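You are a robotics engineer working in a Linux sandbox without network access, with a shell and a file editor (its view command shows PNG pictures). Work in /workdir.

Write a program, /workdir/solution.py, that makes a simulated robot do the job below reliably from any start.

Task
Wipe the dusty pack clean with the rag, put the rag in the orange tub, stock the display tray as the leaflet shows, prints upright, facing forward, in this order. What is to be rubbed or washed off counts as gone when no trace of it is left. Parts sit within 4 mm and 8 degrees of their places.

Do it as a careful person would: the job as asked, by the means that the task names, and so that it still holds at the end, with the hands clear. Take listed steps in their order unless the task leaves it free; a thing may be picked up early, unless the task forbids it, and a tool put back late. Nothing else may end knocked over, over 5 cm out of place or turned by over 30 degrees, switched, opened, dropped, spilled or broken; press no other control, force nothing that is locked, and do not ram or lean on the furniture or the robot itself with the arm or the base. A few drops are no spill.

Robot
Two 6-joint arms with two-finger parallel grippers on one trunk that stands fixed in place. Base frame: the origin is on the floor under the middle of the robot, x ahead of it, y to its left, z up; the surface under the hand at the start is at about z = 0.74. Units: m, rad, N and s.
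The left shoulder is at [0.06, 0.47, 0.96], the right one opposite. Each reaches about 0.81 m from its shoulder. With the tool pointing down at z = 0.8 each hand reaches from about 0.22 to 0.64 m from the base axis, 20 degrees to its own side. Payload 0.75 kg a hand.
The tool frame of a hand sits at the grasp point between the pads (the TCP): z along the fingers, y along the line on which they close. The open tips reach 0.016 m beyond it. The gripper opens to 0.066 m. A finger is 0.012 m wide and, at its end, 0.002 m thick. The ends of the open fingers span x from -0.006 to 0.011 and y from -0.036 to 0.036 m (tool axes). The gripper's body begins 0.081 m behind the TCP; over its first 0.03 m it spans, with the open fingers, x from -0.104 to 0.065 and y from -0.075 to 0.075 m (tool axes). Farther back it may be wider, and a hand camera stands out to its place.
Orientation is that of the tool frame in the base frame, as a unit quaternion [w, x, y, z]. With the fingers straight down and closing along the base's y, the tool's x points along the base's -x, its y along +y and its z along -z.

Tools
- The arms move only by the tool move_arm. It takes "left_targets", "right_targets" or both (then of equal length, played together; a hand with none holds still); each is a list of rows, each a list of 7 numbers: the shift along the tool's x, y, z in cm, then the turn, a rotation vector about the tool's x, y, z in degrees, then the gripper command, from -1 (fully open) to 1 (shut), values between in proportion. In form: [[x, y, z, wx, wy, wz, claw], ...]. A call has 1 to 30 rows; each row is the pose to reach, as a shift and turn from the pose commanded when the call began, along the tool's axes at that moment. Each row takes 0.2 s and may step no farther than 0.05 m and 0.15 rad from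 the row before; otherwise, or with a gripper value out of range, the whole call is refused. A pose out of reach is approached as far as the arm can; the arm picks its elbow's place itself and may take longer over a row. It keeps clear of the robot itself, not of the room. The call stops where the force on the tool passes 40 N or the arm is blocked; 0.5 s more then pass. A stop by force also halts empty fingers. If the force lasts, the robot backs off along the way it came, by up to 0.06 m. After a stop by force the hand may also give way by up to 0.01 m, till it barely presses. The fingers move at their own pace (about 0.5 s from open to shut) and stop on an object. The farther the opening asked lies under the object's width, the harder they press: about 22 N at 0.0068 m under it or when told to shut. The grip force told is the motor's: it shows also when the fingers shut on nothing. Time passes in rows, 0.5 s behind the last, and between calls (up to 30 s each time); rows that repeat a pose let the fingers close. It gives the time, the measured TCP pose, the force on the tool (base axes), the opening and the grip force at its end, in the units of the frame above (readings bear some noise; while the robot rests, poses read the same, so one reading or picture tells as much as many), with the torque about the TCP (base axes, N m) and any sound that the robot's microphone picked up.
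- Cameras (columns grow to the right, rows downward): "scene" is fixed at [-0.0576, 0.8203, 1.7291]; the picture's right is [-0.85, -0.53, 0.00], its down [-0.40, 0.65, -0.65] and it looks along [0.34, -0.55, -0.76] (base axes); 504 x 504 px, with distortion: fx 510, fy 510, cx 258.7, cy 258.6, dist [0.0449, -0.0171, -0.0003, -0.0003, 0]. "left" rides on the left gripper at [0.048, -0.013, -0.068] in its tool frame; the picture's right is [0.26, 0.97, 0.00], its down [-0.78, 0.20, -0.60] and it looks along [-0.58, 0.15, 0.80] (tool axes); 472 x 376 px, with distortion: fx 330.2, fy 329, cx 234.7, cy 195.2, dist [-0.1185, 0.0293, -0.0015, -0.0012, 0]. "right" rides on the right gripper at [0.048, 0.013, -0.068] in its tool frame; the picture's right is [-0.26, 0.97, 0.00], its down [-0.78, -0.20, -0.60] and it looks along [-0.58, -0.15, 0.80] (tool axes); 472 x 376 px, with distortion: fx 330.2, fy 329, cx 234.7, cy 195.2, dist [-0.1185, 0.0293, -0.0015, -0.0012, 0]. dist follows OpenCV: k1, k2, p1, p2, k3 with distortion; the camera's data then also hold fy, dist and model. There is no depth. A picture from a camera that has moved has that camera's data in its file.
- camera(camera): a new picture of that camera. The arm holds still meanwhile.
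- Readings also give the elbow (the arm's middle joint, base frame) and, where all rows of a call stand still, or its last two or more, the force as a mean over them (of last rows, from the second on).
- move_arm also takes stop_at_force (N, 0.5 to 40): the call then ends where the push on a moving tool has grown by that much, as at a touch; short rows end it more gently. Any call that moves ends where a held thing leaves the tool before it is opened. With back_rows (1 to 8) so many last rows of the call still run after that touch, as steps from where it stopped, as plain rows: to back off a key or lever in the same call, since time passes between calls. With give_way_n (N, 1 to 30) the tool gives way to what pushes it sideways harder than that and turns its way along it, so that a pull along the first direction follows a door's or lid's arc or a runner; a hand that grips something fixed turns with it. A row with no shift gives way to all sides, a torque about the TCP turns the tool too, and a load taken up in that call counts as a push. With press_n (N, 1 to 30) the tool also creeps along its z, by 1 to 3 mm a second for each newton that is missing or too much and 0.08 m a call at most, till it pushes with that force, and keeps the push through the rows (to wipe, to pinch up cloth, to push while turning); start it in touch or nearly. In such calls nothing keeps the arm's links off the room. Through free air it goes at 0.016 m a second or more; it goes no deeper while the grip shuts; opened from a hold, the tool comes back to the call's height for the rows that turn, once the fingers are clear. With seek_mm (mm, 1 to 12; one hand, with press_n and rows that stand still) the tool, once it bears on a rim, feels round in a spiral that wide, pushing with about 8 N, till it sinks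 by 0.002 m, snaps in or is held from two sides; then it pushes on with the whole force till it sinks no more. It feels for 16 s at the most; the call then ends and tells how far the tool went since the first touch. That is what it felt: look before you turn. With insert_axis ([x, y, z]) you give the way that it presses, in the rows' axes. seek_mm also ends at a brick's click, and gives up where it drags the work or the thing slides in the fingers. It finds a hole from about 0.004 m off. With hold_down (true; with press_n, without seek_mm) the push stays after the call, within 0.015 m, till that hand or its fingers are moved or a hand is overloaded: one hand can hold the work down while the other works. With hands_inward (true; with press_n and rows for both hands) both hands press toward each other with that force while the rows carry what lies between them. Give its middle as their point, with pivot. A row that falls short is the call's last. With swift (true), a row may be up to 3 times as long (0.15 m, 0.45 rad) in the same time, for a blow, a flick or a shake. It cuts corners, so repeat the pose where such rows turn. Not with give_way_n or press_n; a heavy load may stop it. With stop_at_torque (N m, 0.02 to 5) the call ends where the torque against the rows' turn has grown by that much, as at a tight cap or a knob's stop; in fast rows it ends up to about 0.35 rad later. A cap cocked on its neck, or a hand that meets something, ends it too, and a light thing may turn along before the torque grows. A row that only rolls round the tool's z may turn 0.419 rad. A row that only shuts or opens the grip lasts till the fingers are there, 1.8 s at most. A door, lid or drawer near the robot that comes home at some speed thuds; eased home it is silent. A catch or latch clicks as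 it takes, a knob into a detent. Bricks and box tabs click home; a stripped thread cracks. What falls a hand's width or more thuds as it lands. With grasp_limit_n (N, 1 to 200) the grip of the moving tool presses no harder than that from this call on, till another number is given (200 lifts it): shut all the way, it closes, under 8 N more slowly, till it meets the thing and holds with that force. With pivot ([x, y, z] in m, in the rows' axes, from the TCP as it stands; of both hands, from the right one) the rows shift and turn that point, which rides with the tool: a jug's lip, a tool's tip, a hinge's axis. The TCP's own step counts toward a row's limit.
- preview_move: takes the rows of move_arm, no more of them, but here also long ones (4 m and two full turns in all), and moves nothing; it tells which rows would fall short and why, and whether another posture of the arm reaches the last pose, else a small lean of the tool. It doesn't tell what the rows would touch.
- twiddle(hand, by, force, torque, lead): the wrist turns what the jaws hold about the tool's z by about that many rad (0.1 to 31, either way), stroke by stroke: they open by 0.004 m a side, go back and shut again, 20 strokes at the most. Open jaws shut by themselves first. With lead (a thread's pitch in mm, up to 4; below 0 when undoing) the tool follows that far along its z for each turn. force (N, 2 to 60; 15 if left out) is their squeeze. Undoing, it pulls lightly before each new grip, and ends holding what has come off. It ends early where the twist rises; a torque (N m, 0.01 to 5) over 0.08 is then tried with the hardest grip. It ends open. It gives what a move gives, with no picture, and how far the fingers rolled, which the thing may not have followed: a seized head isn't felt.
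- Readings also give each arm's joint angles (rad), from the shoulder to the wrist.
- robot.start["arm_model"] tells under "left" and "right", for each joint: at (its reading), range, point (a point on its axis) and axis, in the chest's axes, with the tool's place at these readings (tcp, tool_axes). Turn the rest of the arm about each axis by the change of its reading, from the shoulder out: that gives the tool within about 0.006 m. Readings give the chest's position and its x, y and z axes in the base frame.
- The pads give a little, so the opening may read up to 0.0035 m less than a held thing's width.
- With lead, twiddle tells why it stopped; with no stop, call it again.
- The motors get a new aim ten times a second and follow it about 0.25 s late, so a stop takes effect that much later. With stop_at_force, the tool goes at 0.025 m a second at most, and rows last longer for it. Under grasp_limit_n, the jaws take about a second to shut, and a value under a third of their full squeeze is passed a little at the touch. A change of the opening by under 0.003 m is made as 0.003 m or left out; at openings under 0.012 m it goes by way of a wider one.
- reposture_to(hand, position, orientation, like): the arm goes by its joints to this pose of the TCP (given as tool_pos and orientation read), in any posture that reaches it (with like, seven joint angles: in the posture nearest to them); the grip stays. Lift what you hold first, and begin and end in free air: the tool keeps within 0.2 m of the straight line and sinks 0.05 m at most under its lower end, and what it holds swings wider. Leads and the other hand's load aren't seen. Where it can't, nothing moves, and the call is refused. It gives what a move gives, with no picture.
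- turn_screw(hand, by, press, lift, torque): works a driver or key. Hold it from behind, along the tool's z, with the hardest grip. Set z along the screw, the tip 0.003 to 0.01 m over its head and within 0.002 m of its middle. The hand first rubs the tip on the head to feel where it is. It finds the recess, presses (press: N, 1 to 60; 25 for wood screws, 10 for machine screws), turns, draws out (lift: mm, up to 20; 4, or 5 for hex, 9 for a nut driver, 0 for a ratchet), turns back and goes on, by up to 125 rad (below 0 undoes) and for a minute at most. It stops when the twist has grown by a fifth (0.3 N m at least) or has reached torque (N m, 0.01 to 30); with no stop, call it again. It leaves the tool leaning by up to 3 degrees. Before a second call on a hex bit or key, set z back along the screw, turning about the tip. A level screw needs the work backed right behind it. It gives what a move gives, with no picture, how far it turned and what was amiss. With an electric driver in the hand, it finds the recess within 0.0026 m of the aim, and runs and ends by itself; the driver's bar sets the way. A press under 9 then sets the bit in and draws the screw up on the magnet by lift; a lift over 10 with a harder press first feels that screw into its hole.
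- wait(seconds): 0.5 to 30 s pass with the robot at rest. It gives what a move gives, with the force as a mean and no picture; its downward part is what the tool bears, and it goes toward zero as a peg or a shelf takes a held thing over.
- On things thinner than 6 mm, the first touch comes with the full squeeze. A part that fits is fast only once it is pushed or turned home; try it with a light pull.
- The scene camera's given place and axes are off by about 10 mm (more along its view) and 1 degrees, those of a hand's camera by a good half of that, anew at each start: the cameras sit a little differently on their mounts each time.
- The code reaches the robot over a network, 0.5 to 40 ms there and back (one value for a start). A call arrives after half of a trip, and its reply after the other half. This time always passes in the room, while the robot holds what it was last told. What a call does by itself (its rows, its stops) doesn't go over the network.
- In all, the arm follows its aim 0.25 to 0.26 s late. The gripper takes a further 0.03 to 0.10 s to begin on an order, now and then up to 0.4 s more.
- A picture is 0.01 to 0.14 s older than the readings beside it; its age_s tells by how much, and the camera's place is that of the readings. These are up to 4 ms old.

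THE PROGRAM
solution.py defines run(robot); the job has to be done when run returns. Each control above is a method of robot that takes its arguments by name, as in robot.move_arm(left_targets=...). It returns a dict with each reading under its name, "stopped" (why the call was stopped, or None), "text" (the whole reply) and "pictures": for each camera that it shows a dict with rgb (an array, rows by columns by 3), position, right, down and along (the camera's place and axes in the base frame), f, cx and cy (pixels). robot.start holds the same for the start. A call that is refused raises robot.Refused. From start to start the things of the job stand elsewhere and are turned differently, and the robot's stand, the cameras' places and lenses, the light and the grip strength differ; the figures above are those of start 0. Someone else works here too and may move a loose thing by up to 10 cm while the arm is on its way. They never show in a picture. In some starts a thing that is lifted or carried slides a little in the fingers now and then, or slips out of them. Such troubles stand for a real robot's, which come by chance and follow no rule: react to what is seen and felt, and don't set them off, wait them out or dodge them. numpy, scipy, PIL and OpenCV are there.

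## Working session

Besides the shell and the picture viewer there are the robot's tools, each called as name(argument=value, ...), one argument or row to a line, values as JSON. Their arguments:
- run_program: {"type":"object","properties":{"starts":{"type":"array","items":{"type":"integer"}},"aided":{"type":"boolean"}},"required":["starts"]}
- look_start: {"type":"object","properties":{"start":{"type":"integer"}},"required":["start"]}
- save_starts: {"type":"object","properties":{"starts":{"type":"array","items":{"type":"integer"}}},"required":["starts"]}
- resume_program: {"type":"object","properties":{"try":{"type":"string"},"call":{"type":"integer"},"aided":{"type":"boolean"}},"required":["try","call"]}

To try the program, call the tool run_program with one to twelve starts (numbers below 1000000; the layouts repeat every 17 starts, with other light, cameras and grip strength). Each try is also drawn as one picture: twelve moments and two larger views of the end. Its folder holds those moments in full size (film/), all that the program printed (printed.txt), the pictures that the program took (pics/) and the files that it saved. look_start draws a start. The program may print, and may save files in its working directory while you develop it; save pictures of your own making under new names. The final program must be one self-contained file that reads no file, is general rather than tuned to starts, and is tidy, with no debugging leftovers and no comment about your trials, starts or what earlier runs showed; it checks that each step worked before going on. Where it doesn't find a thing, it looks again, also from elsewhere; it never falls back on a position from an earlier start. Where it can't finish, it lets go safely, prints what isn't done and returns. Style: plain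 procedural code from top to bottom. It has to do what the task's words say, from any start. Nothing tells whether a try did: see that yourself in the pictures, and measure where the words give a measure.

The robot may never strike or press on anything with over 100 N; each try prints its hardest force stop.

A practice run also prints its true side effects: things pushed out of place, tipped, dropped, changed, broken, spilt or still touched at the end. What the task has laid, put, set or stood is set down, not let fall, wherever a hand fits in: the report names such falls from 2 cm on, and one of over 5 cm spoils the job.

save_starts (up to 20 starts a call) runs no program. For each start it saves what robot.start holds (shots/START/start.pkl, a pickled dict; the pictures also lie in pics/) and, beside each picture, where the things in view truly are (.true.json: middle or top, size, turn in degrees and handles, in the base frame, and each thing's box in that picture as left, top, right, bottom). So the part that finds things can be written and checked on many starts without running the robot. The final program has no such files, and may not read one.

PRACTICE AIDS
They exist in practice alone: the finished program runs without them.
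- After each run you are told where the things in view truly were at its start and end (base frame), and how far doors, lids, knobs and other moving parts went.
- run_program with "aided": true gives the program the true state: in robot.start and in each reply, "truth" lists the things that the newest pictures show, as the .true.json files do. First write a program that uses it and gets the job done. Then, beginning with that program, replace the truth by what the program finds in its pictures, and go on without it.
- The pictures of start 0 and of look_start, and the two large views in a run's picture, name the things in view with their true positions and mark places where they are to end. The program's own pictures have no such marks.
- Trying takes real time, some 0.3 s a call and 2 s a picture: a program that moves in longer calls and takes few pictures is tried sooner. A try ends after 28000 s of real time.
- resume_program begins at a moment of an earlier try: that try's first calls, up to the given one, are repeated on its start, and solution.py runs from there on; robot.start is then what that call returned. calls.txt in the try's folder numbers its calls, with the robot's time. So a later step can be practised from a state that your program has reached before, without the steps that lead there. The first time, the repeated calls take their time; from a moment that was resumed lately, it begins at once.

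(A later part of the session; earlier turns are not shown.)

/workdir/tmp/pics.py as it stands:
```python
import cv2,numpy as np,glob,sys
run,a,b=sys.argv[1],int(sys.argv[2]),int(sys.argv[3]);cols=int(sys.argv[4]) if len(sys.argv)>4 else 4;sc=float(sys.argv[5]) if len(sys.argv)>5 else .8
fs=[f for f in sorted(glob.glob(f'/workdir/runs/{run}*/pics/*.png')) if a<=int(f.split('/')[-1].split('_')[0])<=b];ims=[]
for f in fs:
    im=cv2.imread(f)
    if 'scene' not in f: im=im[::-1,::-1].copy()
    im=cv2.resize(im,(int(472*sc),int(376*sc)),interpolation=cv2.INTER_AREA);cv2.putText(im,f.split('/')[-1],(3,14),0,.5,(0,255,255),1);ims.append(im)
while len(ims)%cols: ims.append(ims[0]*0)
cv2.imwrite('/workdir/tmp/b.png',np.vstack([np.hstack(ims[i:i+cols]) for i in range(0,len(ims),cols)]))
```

View /workdir/runs/047_start8012/film.png

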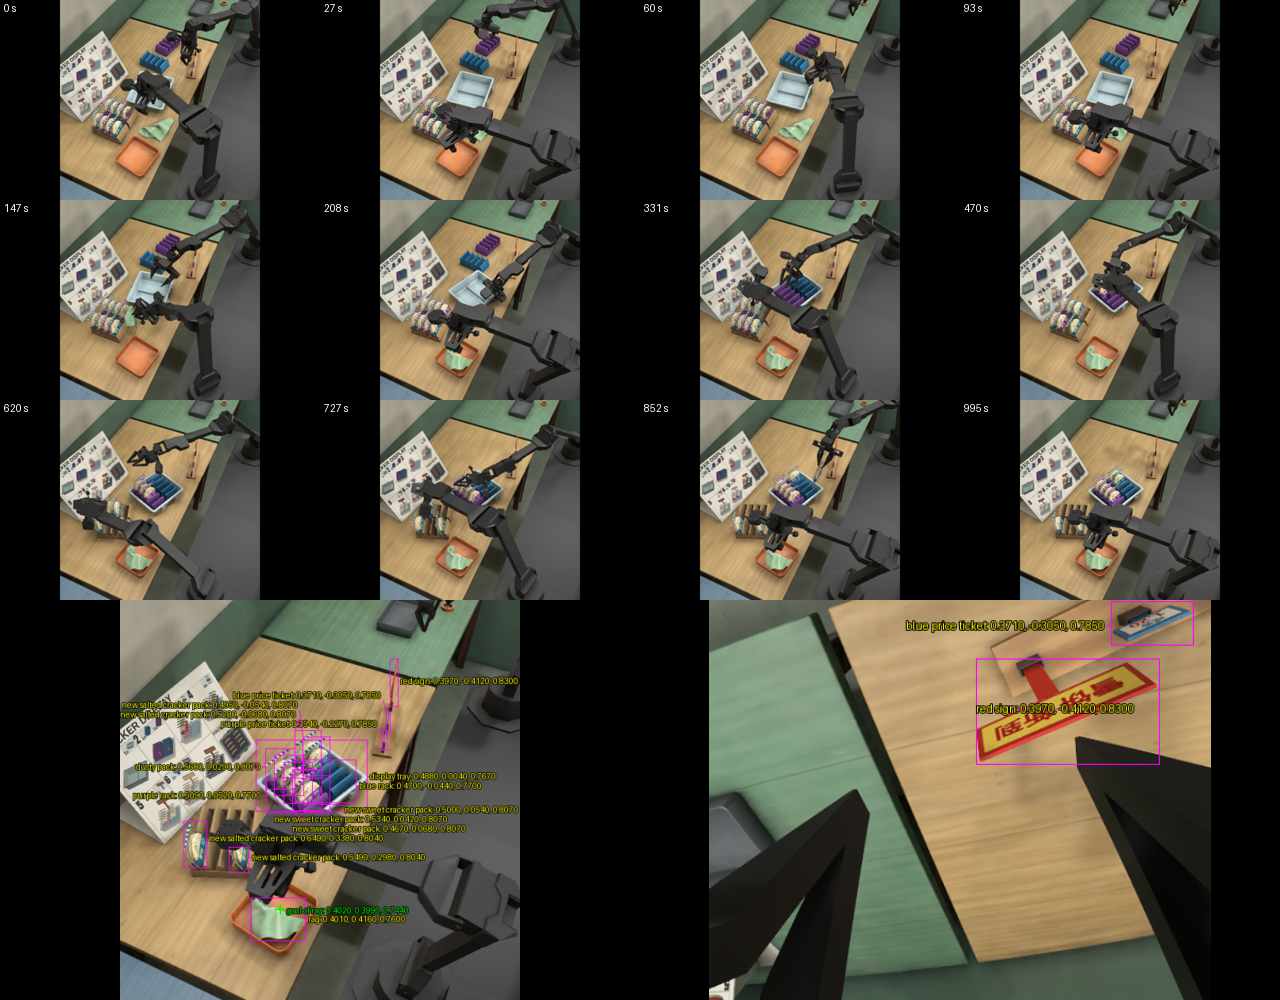

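```bash
cd /workdir && ls runs/047_start8012/pics | grep png | tail -18 | tr '\n' ' '; python3 tmp/pics.py 047_start8012 116 140 4 0.8; grep -n "def watch_carton" -A28 src/*.py | cut -d- -f3- | head -60; grep -n "def confirm" -A40 src/*.py | cut -d- -f3-
```

```text
463_right.png 465_right.png 477_right.png 488_left.png 489_right.png 494_left.png 496_left.png 499_left.png 505_right.png 511_left.png 515_right.png 517_right.png 521_left.png 525_right.png 528_right.png 532_left.png 536_right.png 538_right.png src/s7z_loose.py:260:def watch_carton(name, hand):
    """Have a hand look at the carton from the front while the other takes that pack; gives it if it sees the carton."""
    for _, view in zip(range(3), face(hand, where("carton") @ pose(where(name, "carton")[:3, 3]), (0, 0.02, 0.067))):
        if confirm(view, "carton"):
            return hand
    return None


def take(name, hand, G, opening):
    """Grip a fallen thing and lift it; round a lying card the fingertips go down till they touch."""
    S.tried.append(where(name) @ G)
    travel(hand, where(name) @ G @ shift(z=-0.05), opening)
    by_edges, camera = abs(G[1, 1]) < 0.5, hand
    if S.things[name].parent == "carton":
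        camera = watch_carton(name, OTHER[hand])
    else:
        confirm(snap(hand), name)
    entry = G @ shift(z=-0.014 if by_edges else -0.034)
    close_on(hand, name, G @ shift(z=-0.002 * by_edges), force_for(name, G), entry, camera, by_edges)
    note("picked up", name, hand, show(G), thickness(name, G))
    if not holds_well(name, hand, G):
        raise Lost(name)
    way = way_out(name)
    seize(name, hand, G, 3)
    glide(hand, [tool_for(name, hand, M) for M in way[1:]], 0.05)


def meetings(name, giver):
    """Stages between the hands with the thing's poses on them, the easiest first; a pack shows its front."""
src/s6_grip.py:131:def confirm(view, name, reach=0.008, degrees=3):
    """Fit a thing at rest; break off where the view shows that a standing one has been moved by more than so much."""
    if name not in STANDING:
        return lock_on(view, [name], 20) > 0
    loosen(name, flat(0.0005, 0.3))
    least = STANDING[name][4] / 2
    if lock_on(view, members(name), least) or (name == "tray" and lock_on(view, [name], least)):
        return True
    count, share = agreement(view, members(name))
    if count >= least and (share > 0.7 or relock(view, name, reach, degrees)):
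        return True
    if count >= least and share < 0.3:
        raise Moved(name)
    return False


def refit(view, name, pivot, least=30):
    """Fit a thing that may have slid or turned about a point, in the plane of the pads."""
    if lock_on(view, [name], least) or holds_true(view, [name], least):
        return True
    if name in STANDING:  # a rack's fins are all alike, so most of it has to show
        least = 90
    turns = [pose(pivot) @ rx(tilt) @ ry(angle) @ pose(-pivot) for tilt, angle in grid(steps_to(16, 8), steps_to(39, 3)) * DEG]
    slides = grid(steps_to(0.014, 0.0028), [0], steps_to(0.02, 0.0028))
    memory = remember()
    for D in best_matches(view, name, [name], turns, slides, 0.0017)[:5]:
        thing = S.things[name]
        enter(name, thing.parent, where(name, thing.parent) @ D, spread_of((0.004, 0.003, 0.004), (5, 4, 5)))
        if lock_on(view, [name], least, [10, 10, 7, 7, 5, 5, 3, 3, 3]):
            return True
        restore(memory)
    return False


def pinch_point(name, hand):
    return apply(where(hand, name), TIP)


def loosen_about(name, point, distance, degrees):
    A, at = adjoint(pose(point)), S.things[name].at
    S.P[at, at] += A @ np.diag(spread_of(distance, degrees) ** 2) @ A.T
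```

```bash
cd /workdir && cat src/s9_run.py; cat src/s5_find.py
```

```text
# ---------------------------------------------------------------- the job

def take_note_of(trouble):
    """Forget the place of whatever the trouble has shown to be elsewhere."""
    names = held(trouble.args[0]) if isinstance(trouble, Dropped) else trouble.args * isinstance(trouble, (Moved, Lost))
    for name in names:
        if name == "rag":
            S.rag_held = False
            continue
        note("forget", name, show(where(name)))
        hand_to(name, None, np.zeros(6))
        mark(name, False)
        if name in STANDING:
            S.things[name].pose = on_table(*where(name)[:2, 3], yaw_of(where(name)))
        elif name in CARDS:
            S.things[name].form = card_shape(INK[name.split()[0]], *CARDS[name][1:])


def lift_clear(hand):
    """Take the rag out of the cameras' way; draw any other held thing out of its slot, if it is in one."""
    name = held(hand)[0]
    if name == "rag":
        follow(hand, line(hand, pose((0, 0, max(TABLE + 0.22 - where(hand)[2, 3], 0))) @ where(hand), 0.1) or [])
        park(hand)
    elif clearance(hand, S.goal[hand], hand_points(hand, S.opening[hand]), obstacles(hand)) < 0.004:
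        up = where(name)[:3, 2] if where(name)[2, 2] > 0.9 else np.array([0, 0, 1])
        follow(hand, line(hand, pose(0.05 * up) @ where(hand), 0.04) or [])


def recover():
    """Take the hands out from among the things, and find again all that has been seen before and is missing."""
    for hand in sorted(SIDE, key=lambda hand: bool(held(hand))):
        (lift_clear if held(hand) else withdraw)(hand)
    for name in S.home:
        if not S.things[name].known:
            find(name)
    for name in PACKS + list(CARDS):
        if S.things[name].parent is None and not S.things[name].known:
            locate(name)
    for hand in SIDE:
        if not held(hand):
            park(hand)


def attempt(step, *arguments):
    """Do a step; after trouble, sort things out and go on from where they are. Gives whether it got done."""
    troubles = []
    while len(troubles) < 12 and max(map(troubles.count, troubles), default=0) < 4:
        try:
            if troubles:
                recover()
            step(*arguments)
            return True
        except (Trouble, S.robot.Refused, np.linalg.LinAlgError) as trouble:
            troubles.append(f"{type(trouble).__name__}: {trouble}")
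            print(f"{step.__name__}: {troubles[-1]}")
            take_note_of(trouble)
    return False


def set_down(hand):
    """Lower what a hand holds to a free spot of the table, as flat as the hand allows, and let go."""
    name, options = held(hand)[0], []
    G, middle = where(hand, name), S.things[name].form.middle
    points, around = hand_points(hand, S.opening[hand]), obstacles(hand)
    tilts = (0, -50, 50, -90, 90) if name in S.paint else (0,)
    for x, y, yaw, tilt in grid(np.arange(0.42, 0.65, 0.04), np.arange(-0.54, 0.42, 0.05), np.arange(0, 360, 45), tilts):
        M = on_table(x, y, yaw * DEG) @ rx(tilt * DEG)
        M = shift(z=TABLE + 0.002 - apply(M @ G, points)[:, 2].min()) @ M
        options.append((apply(M, middle)[2] + norm((M - where(hand))[:2, 3]) / 20, M @ G))
    for _, tool in sorted(options, key=lambda option: option[0]):
        above = shift(z=0.12) @ tool
        if burden(hand, [tool, above]) < 1 and clearance(hand, angles_for(hand, tool), points, around) > 0.0015:
            travel(hand, above)
            glide(hand, [shift(z=-0.003) @ tool], 0.04)
            set_grip(hand, S.wide[hand])
            take_note_of(Dropped(hand))
            return
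    raise Trouble(f"there is no free spot for the {name}")


def clear_hands():
    """Lay down whatever is still held, and park both hands."""
    if len(S.home) == len(STANDING):
        S.floor = TABLE
        for name in STANDING:
            mark(name, True)
    for hand in sorted(SIDE, key=lambda hand: bool(held(hand))):
        try:
            if held(hand):
                lift_clear(hand)
            if held(hand) == ["rag"]:
                put_rag_away()
            elif held(hand):
                set_down(hand)
            withdraw(hand)
        except (Trouble, S.robot.Refused) as trouble:
            print(f"The {hand} hand is not clear: {trouble}")


def run(robot):
    begin(robot)
    list_things()
    job = [("look round", calibrate), ("find the things", survey), ("tell the packs apart", sort_packs),
           ("wipe the dusty pack", wipe), ("put the rag in the tub", put_rag_away), ("draw the tray near", draw_tray_near)]
    job += [(f"set the {colour} rack", set_rack, colour) for colour in LANES]
    job += [(f"stock {colour} pack {k + 1}", stock_pack, colour, k) for colour in LANES for k in range(4)]
    job.insert(-1, ("put the carton back", put_back, "carton"))
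    job += [("plug in the sign", plug_card, "sign"), ("put the tray back", put_back, "tray")]
    job += [(f"plug in the {colour} ticket", plug_card, colour + " ticket") for colour in LANES]
    undone = []
    while job:
        words, step, *arguments = job.pop(0)
        if not attempt(step, *arguments):
            undone.append(words)
            if step is not put_back:
                break
    clear_hands()
    undone += [words for words, *_ in job]
    print("Not done: " + ", ".join(undone) if undone else "The job is done.")


# ---------------------------------------------------------------- finding the things

ANY_YAW, FACING = np.arange(0, 360, 7.5), np.arange(-135, -44, 3)
STANDING = {  # the hand that looks, from how far, yaws to try, turns that look alike, outline samples needed
    "tray": ("right", 0.33, ANY_YAW, (0, 90, 180, 270), 100),
    "blue rack": ("right", 0.28, ANY_YAW, (0, 180), 70),
    "purple rack": ("right", 0.28, ANY_YAW, (0, 180), 70),
    "block": ("right", 0.3, FACING, (0,), 25),
    "tub": ("left", 0.28, ANY_YAW[:12], (0,), 60),
    "carton": ("left", 0.33, np.arange(-130, -25, 1.5), (0,), 60),
}
PACKS = [f"pack {k}" for k in range(8)]
CARDS = {"sign": (90, 65, 100, 150), "purple ticket": (-100, 28, 25, 60),  # holder's x, half width, plate's bottom, top
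         "blue ticket": (-20, 28, 25, 60)}
INK = {"purple": "purple", "blue": "teal", "sign": "sign"}
TABLE_MIDDLE, TABLE_HALF = (0.52, -0.11), (0.32, 0.6)
SWEEP = {"left": [(0.54, 0.2), (0.35, 0.3), (0.6, 0.42), (0.5, 0.0), (0.32, 0.08)],
         "right": [(0.32, -0.42), (0.45, -0.4), (0.48, -0.12), (0.58, -0.4), (0.45, -0.62), (0.33, -0.2)]}
LIKELY = 0.03
TRAY_FLOOR = 0.003
REVERSED = shift(y=0.0082) @ rz(np.pi)


def slot(k, x=0.0):
    """How a pack rests in the k-th slot from the front of a rack, or of the carton's lane at x."""
    return shift(x, 0.036 * k - 0.0444, 0.0622) @ rx(-15.5 * DEG)


def holder(name):
    return shift(CARDS[name][0] / 1000, 0, 0.015)


def enter_in_block(name):
    enter(name, "block", holder(name), spread_of(0.0006, (2, 1, 1.5)))
    S.things[name].form = card_shape("sign" if name == "sign" else "cool", *CARDS[name][1:])


def list_things():
    """Enter every thing of the job with its shape, none of them found yet."""
    holders = [box(x - 12, x + 12, -4, 4, 12, 33) for x, *_ in CARDS.values()]
    forms = {"tray": tray_shape(), "tub": tub_shape(), "leaflet": leaflet_shape(),
             "blue rack": shape("blue", rack_parts()), "purple rack": shape("purple", rack_parts()),
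             "block": shape(None, [], [box(-120, 120, -30, 30, 0, 12)] + holders),
             "carton": shape(None, [], rack_parts(-50) + rack_parts(50))}
    for name, form in forms.items():
        enter(name, None, on_table(*TABLE_MIDDLE, 0), np.zeros(6), form)
    for k, name in enumerate(PACKS):
        enter(name, "carton", slot(k % 4, 0.05 if k > 3 else -0.05),
              spread_of((0.001, 0.0007, 0.0003), (1, 0.3, 0.5)), pack_shape())
    for name, (_, *size) in CARDS.items():
        S.paint[name] = card_paint(*(("red", "yellow") if name == "sign" else (INK[name.split()[0]], "paper")), *size)
        enter_in_block(name)
    for name in forms:
        mark(name, False)


def mark(root, known):
    for name, thing in S.things.items():
        if rides_with(name, root):
            thing.known = known


def members(root):
    """The parts of a thing, itself among them, whose outlines can be fitted."""
    return [name for name, thing in S.things.items() if rides_with(name, root) and thing.form and thing.form.outlined]


def held(hand):
    return [name for name in family(hand) if name not in fingers(hand)] + ["rag"] * (hand == "left" and S.rag_held)


def free_hand(hand):
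    return OTHER[hand] if held(hand) else hand


def put(name, x, y, yaw, spread):
    """Stand a thing on the table, or a rack on the tray's floor."""
    M = on_table(x, y, yaw)
    in_tray = "rack" in name and (abs((inv(where("tray")) @ M)[:2, 3]) < 0.1).all()
    enter(name, None, M @ shift(z=TRAY_FLOOR * in_tray), spread)
    mark(name, True)


def middle_of(name):
    return np.mean([apply(where(member), S.things[member].form.middle) for member in members(name)], 0)


def seek(view, name, reach, yaws, cell):
    """The score, place and yaw of a standing thing's best match in a view."""
    if name == "carton":
        return search(view, name, members(name), reach, yaws * DEG, 0.002)[0]
    return search(view, name, members(name)[:1], reach, yaws * DEG, cell)[0]


def guess(view, name, reach, yaws):
    """Move a lost thing to its likeliest place in this view; gives how likely that is."""
    score, x, y, yaw = seek(view, name, reach, yaws, 0.006)
    if score > LIKELY:
        put(name, x, y, yaw, flat(0.03, 10))
        mark(name, False)
    return score


def relock(view, name, reach, degrees):
    """Fit a standing thing that may have shifted and turned by so much."""
    memory, offsets = remember(), steps_to(reach, 0.002 if reach < 0.03 else 0.004)
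    turns = [rz(angle) for angle in steps_to(degrees, 1.5 if reach < 0.03 else 3) * DEG]
    for D in best_matches(view, name, members(name), turns, grid(offsets, offsets, [0]), 0.002)[:2]:
        M = where(name) @ D
        put(name, *M[:2, 3], yaw_of(M), flat(0.004, 2))
        loosen(S.things[view.camera].parent or view.camera, spread_of(0.001, 0.2))
        for pack in set(members(name)) & set(PACKS):
            loosen(pack, spread_of((0.001, 0.0004, 0.0004), (0.6, 0.3, 0.4)))
        score = lock_on(view, members(name), STANDING[name][4] / 2, [7, 7, 5, 5, 3, 3, 3])
        if score:
            return score
        restore(memory)
    return 0


def perches(view, name):
    """The likeliest poses of a rack that lies on its side, or rests raised and tilted on some other thing."""
    found, yaws = [], yaw_of(where(name)) + steps_to(45, 7.5) * DEG
    for roll, pitch, rise in grid(steps_to(90, 18), steps_to(32, 16), (0, 0.018, 0.036, 0.055)):
        perch = rx(pitch * DEG) @ ry(roll * DEG)
        perch[2, 3] = rise - apply(perch, S.things[name].form.skin)[:, 2].min()
        if perch[2, 3] < (0.075 if abs(roll) < 45 else 0.057):
            score, x, y, yaw = search(view, name, [name], 0.12, yaws, 0.004, perch)[0]
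            found.append((score, on_table(x, y, yaw) @ perch))
    return [M for _, M in sorted(found, key=lambda entry: -entry[0])[:40]]


def acquire(view, name, reach=0.15):
    """Seek a thing round its supposed place, and fit each of the poses that look alike."""
    _, _, yaws, alike, least = STANDING[name]
    if name == "tray" and len(members(name)) > 1:
        return relock(view, name, 0.12, 24)
    _, x, y, yaw = seek(view, name, reach, yaws, 0.003)
    memory, fits = remember(), []

    def try_fit(weight, least):
        spans = [5, 5, 4, 4, 3, 3, 3] if name == "carton" else [14, 14, 10, 10, 7, 7, 5, 5, 3, 3, 3]
        score, share = lock_on(view, members(name), least, spans), agreement(view, members(name))[1]
        fits.append((weight * score * share ** 2, share * (score > 0), remember()))
        restore(memory)

    for turned in alike:
        put(name, x, y, yaw + turned * DEG, flat(0.04, 20))
        try_fit(1, least)
    if "rack" in name and name in S.home and max(share for _, share, _ in fits) < 0.85:
        for M in perches(view, name):
            enter(name, None, M, np.zeros(6))
            loosen_about(name, S.things[name].form.middle, 0.01, 8)
            try_fit(0.8, 2 * least)
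    score, _, fitted = max(fits, key=lambda fit: fit[0])
    if score:
        restore(fitted)
    return score


def look(hand, name, turned=0, dip=62, farther=1.0, target=None):
    """Aim a hand's camera at a thing, about along its bearing from the shoulder, and take a picture."""
    target = middle_of(name) if target is None else target
    bearing = np.arctan2(*(target - SHOULDER[hand])[1::-1])
    if name == "carton":
        bearing, dip = 0.7 * wrap(yaw_of(where(name)) + np.pi / 2) + (0.8 if hand == "right" else -0.2), dip - 12
    distance = STANDING[name][1] * farther if name in STANDING else 0.28 * farther
    for more, steeper, scale in ((0, 0, 1), (0, -14, 1.1), (0, 15, 1), (25, -5, 1.1), (-25, -5, 1.1), (0, 27, 1.2), (0, -22, 1.4)):
        if aim_camera(hand, target, distance * scale, slant(bearing + (turned + more) * DEG, dip + steeper)):
            break
    return snap(hand)


def tell_front(hand, name):
    """A rack looks much the same from behind: look at it from the side until the lean of its fins is plain.

    Gives whether any of these views bears its pose out."""
    off = np.arctan2(*(middle_of(name) - SHOULDER[hand])[1::-1]) - yaw_of(where(name))
    lead, best = 0, 0
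    for turned in sorted((0, 25, -25, 50, -50), key=lambda turned: abs(turned) / 90 - min(abs(np.cos(off + turned * DEG)), 0.8)):
        view = look(hand, name, turned, 55)
        memory, here, fits = remember(), where(name), []
        for M in (here, here @ REVERSED):
            enter(name, None, M, spread_of(0.004, 2) if here[2, 3] > TABLE + 0.005 else flat(0.004, 2))
            loosen(hand, spread_of(0.001, 0.2))
            adjust(view, [name], [10, 7, 7, 5, 5, 3, 3, 3])
            count, share = agreement(view, [name])
            fits.append((share * min(count / 100, 1), share, remember()))
            restore(memory)
        lead += (fits[0][1] - fits[1][1]) * min(fits[0][0], fits[1][0])
        _, share, fitted = fits[int(lead < 0)]
        best = max(best, share)
        if share > 0.8:
            restore(fitted)
            lead = abs(lead)
        note("front", name, turned, f"{fits[0][1]:.2f} {fits[1][1]:.2f} {lead:.2f}")
        if lead > 0.12 and best > 0.76:
            break
    return best > 0.76


def single_out(view):
    """Break off if the carton fits this view once one of its packs is left out: that pack has shifted."""
    memory, packs, fits = remember(), members("carton"), []
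    for pack in packs * (len(packs) > 1):
        hand_to(pack, None, np.zeros(6))
        if relock(view, "carton", 0.016, 7):
            fits.append((agreement(view, members("carton"))[1], pack, remember()))
        restore(memory)
    share, pack, fitted = max(fits, key=lambda fit: fit[0], default=(0, None, None))
    if share > 0.75:
        restore(fitted)
        raise Lost(pack)


def find(name):
    """Find a standing thing afresh: where it was last seen, by the scene camera, or by sweeping the table."""
    hand, yaws, before = free_hand(STANDING[name][0]), STANDING[name][2], where(name)
    hints = ["last seen"] * (name in S.home) + ["scene"] * (name not in ("block", "carton")) + SWEEP[hand]
    if where(hand)[2, 3] < TABLE + 0.2:
        park(hand)
    S.floor = TABLE + 0.15
    try:
        for hint in hints:
            mark(name, False)
            if hint != "last seen":
                put(name, *(TABLE_MIDDLE if hint == "scene" else hint), -np.pi / 2, flat(0.1, 30))
                mark(name, False)
                view = snap("scene") if hint == "scene" else look(hand, name, 0, 66, 1.3, np.array([*hint, 0.8]))
                if guess(view, name, TABLE_HALF if hint == "scene" else 0.3, yaws) < LIKELY:
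                    continue
            for turned in (0, -30, 30):
                view, memory = look(hand, name, turned), remember()
                if acquire(view, name):
                    study(view, [name])
                    if "rack" not in name or tell_front(hand, name):
                        S.home[name] = where(name) @ inv(before) @ S.home.get(name, before)
                        return
                    restore(memory)
                if name == "carton" and hint == "last seen":
                    single_out(view)
                if guess(view, name, 0.2, yaws) < LIKELY:
                    break
    finally:
        S.floor = TABLE + 0.15 * (not all(S.things[other].known for other in STANDING))
    put(name, *before[:2, 3], yaw_of(before), flat(0.03, 10))
    mark(name, False)
    raise Trouble(f"the {name} is nowhere to be seen")


def study(view, skip=()):
    """Fit all standing things that show; gives the names of those that fit."""
    return [name for name in STANDING if name in skip or (S.things[name].known and S.things[name].parent is None
            and lock_on(view, members(name), STANDING[name][4] / 2))]


def check(name, hand=None, turned=0, dip=62):
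    """Look at a standing thing, and find it again if it is no longer where it was."""
    if not members(name):
        return
    view = look(hand or free_hand(STANDING[name][0]), name, turned, dip)
    if lock_on(view, members(name), STANDING[name][4] / 2) or relock(view, name, 0.016, 7):
        study(view, [name])
    else:
        find(name)


def find_leaflet(view):
    mark("leaflet", guess(view, "leaflet", TABLE_HALF, FACING) > 0.4)


def mount_camera(hand, pictures):
    """Find from the fingers how a hand's camera sits; they alone are dark in all its pictures."""
    view = view_of(hand, {**pictures[-1], "rgb": np.max([picture["rgb"] for picture in pictures], 0)})
    enter(view.camera, hand, S.mount[hand], np.zeros(6))
    shifts = grid(steps_to(0.027, 0.0015), steps_to(0.018, 0.0015), steps_to(0.027, 0.003))
    D = best_matches(view, hand, fingers(hand), [np.eye(4)], shifts, 0.001)[0]
    enter(view.camera, hand, inv(D) @ S.mount[hand], spread_of((0.004, 0.004, 0.008), 0.4))
    adjust(view, fingers(hand), [14, 14, 10, 7, 5, 4, 3, 3])
    return agreement(view, fingers(hand))[1] > 0.9


def calibrate():
    """Learn how the hands' cameras sit."""
    start = S.robot.start
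    S.floor = TABLE + 0.15
    find_leaflet(view_of("scene", start["pictures"]["scene"]))
    for hand in SIDE:
        take_control(hand)
    for hand in SIDE:
        pictures = [start["pictures"][hand]]
        for turned in (25, -25, 50):
            travel(hand, resting(hand) @ rz(turned * DEG))
            pictures.append(snap(hand).picture)
            if mount_camera(hand, pictures):
                break


def align_arms():
    """Let the left camera see the tray too, until three views in a row agree with the right arm's reckoning."""
    standpoints = [(0, 55), (-35, 48), (30, 48)]
    for first in range(3):
        park("right")
        memory = remember()
        for turned, dip in standpoints[first:] + standpoints[:first]:
            view = look("left", "tray", turned, dip)
            if not lock_on(view, ["tray"], 80) or agreement(view, ["tray"])[1] < 0.75:
                break
            study(view, ["tray"])
        else:
            return
        note("not aligned", first, turned)
        park("left")
        restore(memory)
        find("tray")
    raise Trouble("the two arms do not agree on the tray's place")


def survey():
    """Learn where everything stands, and by that how the joints are off."""
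    for name in [name for name in STANDING if not S.things[name].known]:
        if name == "tub":
            align_arms()
        find(name)
        check(name, turned=30, dip=52)
    park("left")
    view = snap("scene")
    if study(view):
        find_leaflet(view)
    S.home = {name: where(name) for name in STANDING}
```

```bash
cd /workdir && python3 tmp/pics.py 047_start8012 455 540 4 0.8; cat src/s7z_loose.py
```

```text
# ---------------------------------------------------------------- finding what has fallen

CELL = 0.004
CONVINCING = 5


def witness(view, name):
    """A view's camera, how far off the known things are in it, and how much each pixel speaks for the thing's colours.

    Colours that a known thing accounts for say little."""
    C, p = where(view.camera), view.picture
    uv = grid(np.arange(0, view.size[0], 3.0), np.arange(0, view.size[1], 3.0))
    lens = np.array([[p["f"], 0, p["cx"]], [0, p.get("fy", p["f"]), p["cy"]], [0, 0, 1]])
    rays = np.c_[cv2.undistortPoints(uv[:, None], lens, np.array(p.get("dist", np.zeros(5))))[:, 0], np.ones(len(uv))]
    depth, known = np.full(len(uv), 9.0), {colour: np.zeros(len(uv), np.float32) for colour, *_ in S.paint[name]}
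    for other in family_of_all():
        into = inv(where(other)) @ C
        eye, local = into[:3, 3], rays @ into[:3, :3].T
        reach = first_hits(S.things[other].form.hiding, eye, local)
        front = reach < depth
        depth[front] = reach[front]
        for colour, explained in known.items():
            alike = [points for its, side, points, _ in S.paint.get(other, ()) if its == colour and side * eye[1] > 0]
            explained[front] = (cdist(eye + reach[front, None] * local[front], np.vstack(alike)).min(1) < 0.013 if alike else
                                other == "leaflet" or (other, colour) == ("tray", "paper")
                                or ("rack" in other and colour != "pale"))

    def full(image):
        return cv2.resize(image.reshape(-(-view.size[1] // 3), -1), tuple(view.size), interpolation=cv2.INTER_NEAREST)

    evidence = {}
    for colour, explained in known.items():
        has = filled_in(view.colours[colour])
        evidence[colour] = has * (1 - 0.9 * cv2.dilate(full(explained), np.ones((9, 9)))) - 0.5 * (1 - has) * (1 - view.covered)
    return view, inv(C), full(depth), evidence


def rate(paint, R, t, witnesses, blur):
    """How well the views bear out the paint at each of these turns and places."""
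    score = np.zeros(len(t))
    for view, into, depth, evidence in witnesses:
        turned, moved = into[:3, :3] @ R, apply(into, t)
        facing = -(turned[:, :, 1] * unit(moved)).sum(1)
        for colour, side, points, weight in paint:
            shown = side * facing > 0
            X = np.float32(points @ turned[shown].transpose(0, 2, 1) + moved[shown, None])
            uv = pixels(view, X)
            u, v = np.clip(uv + 0.5, 0, view.size - 1).astype(int).transpose(2, 0, 1)
            seen = in_picture(view, uv) & (X[..., 2] < depth[v, u] + 0.008)
            tally = (cv2.GaussianBlur(evidence[colour], (0, 0), blur)[v, u] * seen).sum(1)
            score[shown] += weight * np.minimum(2 * abs(facing[shown]), (1 + abs(facing[shown])) / 2) * tally
    return score / len(witnesses)


def solid_cells(spot):
    """The first of the cells round a spot, and how deep each lies in the table or in a known thing."""
    steps = steps_to(0.24, CELL), steps_to(0.24, CELL), np.arange(-0.02, 0.16, CELL)
    X = np.stack(np.meshgrid(*steps, indexing="ij"), -1) + (*spot[:2], TABLE)
    deep = np.maximum(TABLE - X[..., 2], 0)
    for other in family_of_all():
        form, local = S.things[other].form, apply(inv(where(other)), X)
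        near = ((local > form.skin.min(0)) & (local < form.skin.max(0))).all(-1)
        for planes in form.solid:
            deep[near] = np.maximum(deep[near], -(local[near] @ planes[:, :3].T + planes[:, 3]).max(1))
    return X[0, 0, 0], deep


def seats_for(name):
    if name in CARDS:
        return [where("block") @ holder(name), socket(name)]
    lanes = (("carton", -0.05), ("carton", 0.05), ("purple rack", 0), ("blue rack", 0))
    return [where(rack) @ slot(k, x) for rack, x in lanes for k in range(4)]


def likeliest(name, witnesses, last, count=20000):
    """The score and the pose that fit the views best: many guesses, each bettered by ever smaller random steps.

    The guesses lie on the table, lean anyhow, stand as the thing last did, or sit askew in a slot."""
    form = S.things[name].form
    paint = [(colour, side, points - form.middle, weight) for colour, side, points, weight in S.paint[name]]
    body = np.vstack([points for _, side, points, _ in paint if side > 0])
    if name in CARDS:
        body = body[body[:, 2] + form.middle[2] > 0.021]
    corner, deep = solid_cells(last[:3, 3])

    def turns(number, degrees):
        return Rotation.from_rotvec(RANDOM.normal(size=(number, 3)) * degrees * DEG).as_matrix()

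    def value(R, t, size):
        cells = np.clip((body @ R.transpose(0, 2, 1) + t[:, None] - corner) / CELL + 0.5, 0, np.array(deep.shape) - 1)
        sunk = deep[tuple(cells.astype(int).T)].sum(0)
        return rate(paint, R, t, witnesses, 1 + 60 * form.radius * size) - 60 * (1.2 - size) * sunk

    seats = RANDOM.choice([seat for seat in seats_for(name) if norm((seat - last)[:2, 3]) < 0.15] + [last], count)
    sides = RANDOM.choice([rx(side * np.pi / 2)[:3, :3] for side in (-1, 1)], count)
    R = np.vstack([turns(count, (0, 0, 360)) @ turns(count, 8) @ sides, turns(count, 360),
                   last[:3, :3] @ turns(count, (15, 25, 15)),
                   seats[:, :3, :3] @ turns(count, (6, 0, 4)) @ turns(count, RANDOM.random((count, 1)) ** 2 * (0, 150, 0))])
    t = apply(last, form.middle) + RANDOM.normal(size=(4 * count, 3)) * np.repeat([0.08, 0.05, 0.02, 0], count)[:, None]
    t[:, 2] = TABLE + RANDOM.random(4 * count) * np.repeat([0.025, 0.13, 0.13, 0], count)
    inside = form.middle + RANDOM.normal(size=(count, 3)) * (0.02, 0.003, 0.015) * RANDOM.random((count, 1))
    t[-count:] = seats[:, :3, 3] + (seats[:, :3, :3] @ inside[..., None])[..., 0]
    best = np.argsort(-value(R, t, 1).reshape(4, -1))[:, :300] + np.arange(4)[:, None] * count
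    for size in np.geomspace(1, 0.05, 28):
        tries = 9000 // best.size
        R, t = (np.repeat(guesses[best.ravel()], tries, 0) for guesses in (R, t))
        step = size * RANDOM.random((len(t), 1)) * (np.arange(len(t)) % tries > 0)[:, None]
        R, t = R @ turns(len(t), 22 * step), t + RANDOM.normal(size=t.shape) * 0.018 * step
        score = value(R, t, size).reshape(-1, tries)
        best = (np.arange(len(score)) * tries + score.argmax(1))[np.argsort(-score.max(1))[:int(0.85 * len(score)) + 1]]
    return score.max(), pose(t[best[0]], R[best[0]]) @ pose(-form.middle)


def views_round(spot, normal, distance, used):
    """Pictures of a spot by the empty hands: square on to that normal, but each from a new direction."""
    options = [(hand, slant(np.arctan2(*(spot - SHOULDER[hand])[1::-1]) + turned * DEG, dip))
               for hand in SIDE if not held(hand) for turned in (0, -35, 35) for dip in (32, 50, 72)]

    def merit(option):
        hand, direction = option
        again = sum(ramp(direction @ earlier, 0.8, 1) for earlier in used)
        return abs(direction @ normal) - again - norm(spot - SHOULDER[hand])

    while options:
        options.sort(key=merit)
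        hand, direction = options.pop()
        if not held(OTHER[hand]):
            park(OTHER[hand])
        if aim_camera(hand, spot, distance, direction):
            used.append(direction)
            view = snap(hand)
            if "tray" not in study(view):
                count, share = agreement(view, ["tray"])
                if count > 100 and share < 0.4:
                    relock(view, "tray", 0.04, 12)
            yield view


def measure(name, witnesses):
    """Fit a fallen thing closely; gives whether two views bear that out. All views are added to the witnesses."""
    M, middle, fits = where(name), S.things[name].form.middle, 0
    for seat in seats_for(name):
        if name in CARDS and sits(name, seat, 0.005, 10):
            enter(name, None, seat, spread_of(0.001, 2))
            return True
    loosen_about(name, middle, 0.004, 4)
    for _, view in zip(range(4), views_round(apply(M, middle), M[:3, 1], 0.24, [])):
        fits += refit(view, name, middle, 20)
        mark(name, False)
        witnesses.append(witness(view, name))
        mark(name, True)
        if fits == 2:
            return True
    return False


def locate(name):
    """Find a pack or a card that has fallen: look round where it was last, then farther and farther off.

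    Where its outline cannot be fitted, the place that its colours point to for the third time has to do."""
    last, middle = where(name), S.things[name].form.middle
    spot = np.r_[apply(last, middle)[:2], TABLE + 0.06 * (name in PACKS)]
    for light in ("carton", "tray", "block"):
        loosen(light, flat(0.002, 1))
    for aside in ((0, 0), (-0.08, 0.12), (-0.08, -0.12), (0.1, 0), (0.08, -0.2), (0.08, 0.2)):
        witnesses, used, leads = [], [], []
        for rounds in range(4):
            S.floor = TABLE + 0.15
            try:
                views = views_round(spot + (*aside, 0), last[:3, 1] / 3, 0.3, used)
                witnesses += [witness(view, name) for _, view in zip(range(3), views)]
            finally:
                S.floor = TABLE
            if not witnesses:
                break
            score, M = max((likeliest(name, witnesses, near) for near in [shift(*aside) @ last] + leads), key=lambda fit: fit[0])
            note("likeliest", name, f"{score:.1f}", show(M))
            if score > CONVINCING:
                if name in PACKS and np.trace(inv(last) @ M @ ry(np.pi)) > np.trace(inv(last) @ M):
                    M = M @ UPSIDE_DOWN
                if name in CARDS and M[2, 2] < -0.98:  # a card does not stand on its head: its stem is hidden in a holder
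                    M = M @ shift(z=sum(CARDS[name][2:]) / 1000) @ ry(np.pi)
                leads.append(M)
                enter(name, None, M, np.zeros(6))
                if measure(name, witnesses) or len(leads) == 3:
                    note("located", name, show(where(name)))
                    if name in PACKS and norm(turn_of(inv(last) @ where(name))) > 60 * DEG:
                        S.tumbled.add(name)
                    return
                mark(name, False)
            elif rounds or score < CONVINCING / 2 and any(aside):
                break
    enter(name, None, last, np.zeros(6))
    mark(name, False)
    raise Trouble(f"the {name} is nowhere to be seen")


# ---------------------------------------------------------------- picking it up, and passing things between the hands

UPSIDE_DOWN = shift(0.0051) @ ry(np.pi)
CLEAR_OF_FINS = shift(z=0.06)
CLEAR_OF_PACKS = shift(z=0.068) @ rx(20 * DEG) @ shift(z=0.062)
MEETING = shift(0.36, 0, 0.975) @ rz(-np.pi / 2)
PACK_FORCE, PACK_GAP = 7, 0.026


def pack_way(M):
    return [M, M @ CLEAR_OF_FINS, M @ CLEAR_OF_PACKS]


def upright(name):
    """The pose that a standing pack or card would have in the same plane, with its top up and its front to the robot."""
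    M = where(name)
    normal = M[:3, 1] * np.sign(M[0, 1])
    up = unit((0, 0, 1) - normal * normal[2])
    return pose(apply(M, S.things[name].form.middle), np.c_[np.cross(normal, up), normal, up])


def way_out(name):
    """A fallen thing that stands goes up in its own plane; one that lies goes up and toward the table's middle."""
    M = where(name)
    if abs(M[2, 1]) > 0.7:
        inward = np.clip(0.36 - apply(M, S.things[name].form.middle)[0], -0.03, 0.05)
        return [M, shift(z=0.03) @ M, shift(inward, 0, 0.07) @ M, shift(inward, 0, 0.12) @ M]
    return [step @ inv(upright(name)) @ M for step in pack_way(upright(name))]


def holds_well(name, hand, G):
    width = thickness(name, G)
    return max(0.6 * width - 0.001, width - 0.007) < S.opening[hand] < min(1.25 * width + 0.001, width + 0.005)


def force_for(name, G):
    return PACK_FORCE if name in PACKS else 200 if thickness(name, G) < 0.006 else 16


def pick_up(name):
    """Take a fallen pack or card by whichever hand and grasp has room, sooner by one that has not been tried."""
    way, back, options = way_out(name), shift(z=-0.05), []
    for hand in SIDE:
        park(hand)
        if name in PACKS:
            grasps = [(cost - 1.5, G) for cost, G in pack_grasps(hand)] + any_pinches(name)
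        else:
            grasps = [(cost - 3, G) for cost, G in card_grasps(name) if hand == "right"] + any_pinches(name) + edge_grasps(name)
        options += [(cost + burden(hand, [way[0] @ G @ back] + [M @ G for M in way]), hand, G) for cost, G in grasps]
    options = [(cost + 2 * sum(abs(way[0] @ G - tool).max() < 0.05 for tool in S.tried), hand, G) for cost, hand, G in options]
    around = {hand: obstacles(hand, [name]) for hand in SIDE}
    options = sorted((option for option in options if option[0] < np.inf), key=lambda option: option[0])
    for least in (0.008, 0.004):
        for _, hand, G in options:
            opening = PACK_GAP if name in PACKS else min(thickness(name, G) + 0.022, 0.066)
            if room(hand, [way[0] @ G, way[0] @ G @ back], opening, around[hand]) > least:
                return take(name, hand, G, opening)
    raise Trouble(f"no hand has room to take the {name}")


def watch_carton(name, hand):
    """Have a hand look at the carton from the front while the other takes that pack; gives it if it sees the carton."""
    for _, view in zip(range(3), face(hand, where("carton") @ pose(where(name, "carton")[:3, 3]), (0, 0.02, 0.067))):
        if confirm(view, "carton"):
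            return hand
    return None


def take(name, hand, G, opening):
    """Grip a fallen thing and lift it; round a lying card the fingertips go down till they touch."""
    S.tried.append(where(name) @ G)
    travel(hand, where(name) @ G @ shift(z=-0.05), opening)
    by_edges, camera = abs(G[1, 1]) < 0.5, hand
    if S.things[name].parent == "carton":
        camera = watch_carton(name, OTHER[hand])
    else:
        confirm(snap(hand), name)
    entry = G @ shift(z=-0.014 if by_edges else -0.034)
    close_on(hand, name, G @ shift(z=-0.002 * by_edges), force_for(name, G), entry, camera, by_edges)
    note("picked up", name, hand, show(G), thickness(name, G))
    if not holds_well(name, hand, G):
        raise Lost(name)
    way = way_out(name)
    seize(name, hand, G, 3)
    glide(hand, [tool_for(name, hand, M) for M in way[1:]], 0.05)


def meetings(name, giver):
    """Stages between the hands with the thing's poses on them, the easiest first; a pack shows its front."""
    options, middle = [], S.things[name].form.middle
    for turned, tilted, rolled, flipped in grid((0, -30, 30, 55), (0, 30, 60), np.arange(-150, 181, 30), (0, 180)):
        stage = MEETING @ rz(SIDE[giver] * turned * DEG) @ rx(-tilted * DEG)
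        M = stage @ ry(rolled * DEG) @ rz(flipped * DEG) @ pose(-middle)
        if not (flipped and name in PACKS):
            unusual = 3 * bool(turned or tilted or rolled) * (name in PACKS)
            options.append((unusual + (abs(turned) + tilted) / 90 + burden(giver, [tool_for(name, giver, M)]), stage, tilted, M))
    return [option[1:] for option in sorted(options, key=lambda option: option[0]) if option[0] < np.inf]


def taking_grasp(name, giver, M, grasps, opening):
    """The other hand's best grasp on the thing at M, with its cost; None if there is none."""
    taker, back = OTHER[giver], shift(z=-0.05)
    q = angles_for(giver, tool_for(name, giver, M), S.goal[giver])
    if q is None:
        return None
    around = obstacles(taker, [name], False)[0], arm_points(giver, q, S.opening[giver])
    options = [(cost + burden(taker, [M @ G, M @ G @ back]), G) for cost, G in grasps]
    for cost, G in sorted(options, key=lambda option: option[0])[:30]:
        if cost < np.inf and room(taker, [M @ G, M @ G @ back], opening, around) > 0.01:
            return cost, G
    return None


def right_way_up(view, name):
    """A pack looks nearly the same upside down; keep the way up that fits its band."""
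    memory, fits, hand = remember(), [], S.things[name].parent
    for D in (np.eye(4), UPSIDE_DOWN):
        enter(name, hand, where(name, hand) @ D, spread_of(0.002, 2))
        fits.append((lock_on(view, [name], 30) and agreement(view, [name])[1], remember()))
        restore(memory)
    note("way up", str([round(float(fit[0]), 2) for fit in fits]))
    if abs(fits[0][0] - fits[1][0]) > 0.06:
        restore(max(fits, key=lambda fit: fit[0])[1])
        S.tumbled.discard(name)


def hand_over(name, wanted):
    """Pass a thing to the other hand: the right one takes it by a wanted grasp, the left one leaves room for that."""
    giver, opening = S.things[name].parent, 0.04 if name in PACKS else 0.028
    taker = OTHER[giver]
    park(taker)
    if taker == "right":
        grasps = wanted + [(cost + 8, G) for cost, G in any_pinches(name)]
    else:
        goal = apply(min(wanted, key=lambda option: option[0])[1], (0, 0, -0.01))
        grasps = [(cost + 150 * max(0.06 - norm(apply(G, (0, 0, -0.01)) - goal), 0), G) for cost, G in any_pinches(name)]

    def clear_of_giver():
        mine = apply(where(giver, name), hand_points(giver, S.opening[giver], False))
        return [(cost, G) for cost, G in grasps if cdist(apply(G, hand_points(taker, opening, False)), mine).min() > 0.007]

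    free, plans = clear_of_giver(), []
    for k, (stage, tilted, M) in enumerate(meetings(name, giver)[:40]):
        found = taking_grasp(name, giver, M, free, opening)
        if found and room(giver, [tool_for(name, giver, M)], S.opening[giver], obstacles(giver)) > 0.02:
            plans.append((found[0] + k / 20, stage, tilted, M))
            if found[0] < min(cost for cost, _ in free) + 1.5:
                break
    if not plans:
        raise Trouble("the hands have no way to meet")
    _, stage, tilted, M = min(plans, key=lambda plan: plan[0])
    travel(giver, tool_for(name, giver, M))
    unsettle(name, giver, 0.001, (5, 2, 3))
    view = inspect(name, giver, face(taker, stage, (0, 0, 0), 12 - 0.7 * tilted))
    if name in S.tumbled:
        right_way_up(view, name)
    note("shown", name, show(inv(MEETING) @ where(name)))
    found = taking_grasp(name, giver, where(name), clear_of_giver(), opening)
    if not found:
        raise Trouble("the hands have no way to meet")
    G = found[1]
    travel(taker, where(name) @ G @ shift(z=-0.05), opening)
    glide(taker, [where(name) @ G], 0.04)
    settle(taker, where(name) @ G, TIP, 0.001, 3)
    pinch(taker, force_for(name, G))
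    note("taken over", show(G))
    if not holds_well(name, taker, G):
        raise Trouble(f"the {name} is not in the {taker} hand's fingers")
    seize(name, taker, G, 3)
    set_grip(giver, max(S.wide[giver], opening))
    glide(giver, [where(giver) @ shift(z=-0.06)])
    park(giver)


def fetch(name, grasps, way):
    """Get a pack or a card into the right hand, held about as by one of these grasps, so that it can go that way."""
    if S.things[name].parent not in SIDE:
        pick_up(name)
    around = obstacles("right", PACKS if name in PACKS else [name], False)
    wanted = [(cost + burden("right", [M @ G for M in way]), G) for cost, G in grasps]
    wanted = [(cost, G) for cost, G in wanted if cost < np.inf and room("right", [M @ G for M in way], 0.026, around) > 0.008]
    if not wanted:
        raise Trouble(f"the place for the {name} is out of reach")
    for _ in range(5):
        if S.things[name].parent == "right" and name not in S.tumbled:
            G = where("right", name)
            if burden("right", [M @ G for M in way]) < np.inf and any(
                    norm(apply(G, TIP) - apply(H, TIP)) < 0.022 and norm(turn_of(inv(G) @ H)) < 0.5 for _, H in grasps):
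                return
        hand_over(name, wanted)
    raise Trouble(f"the {name} does not come to lie right in the hand")
```

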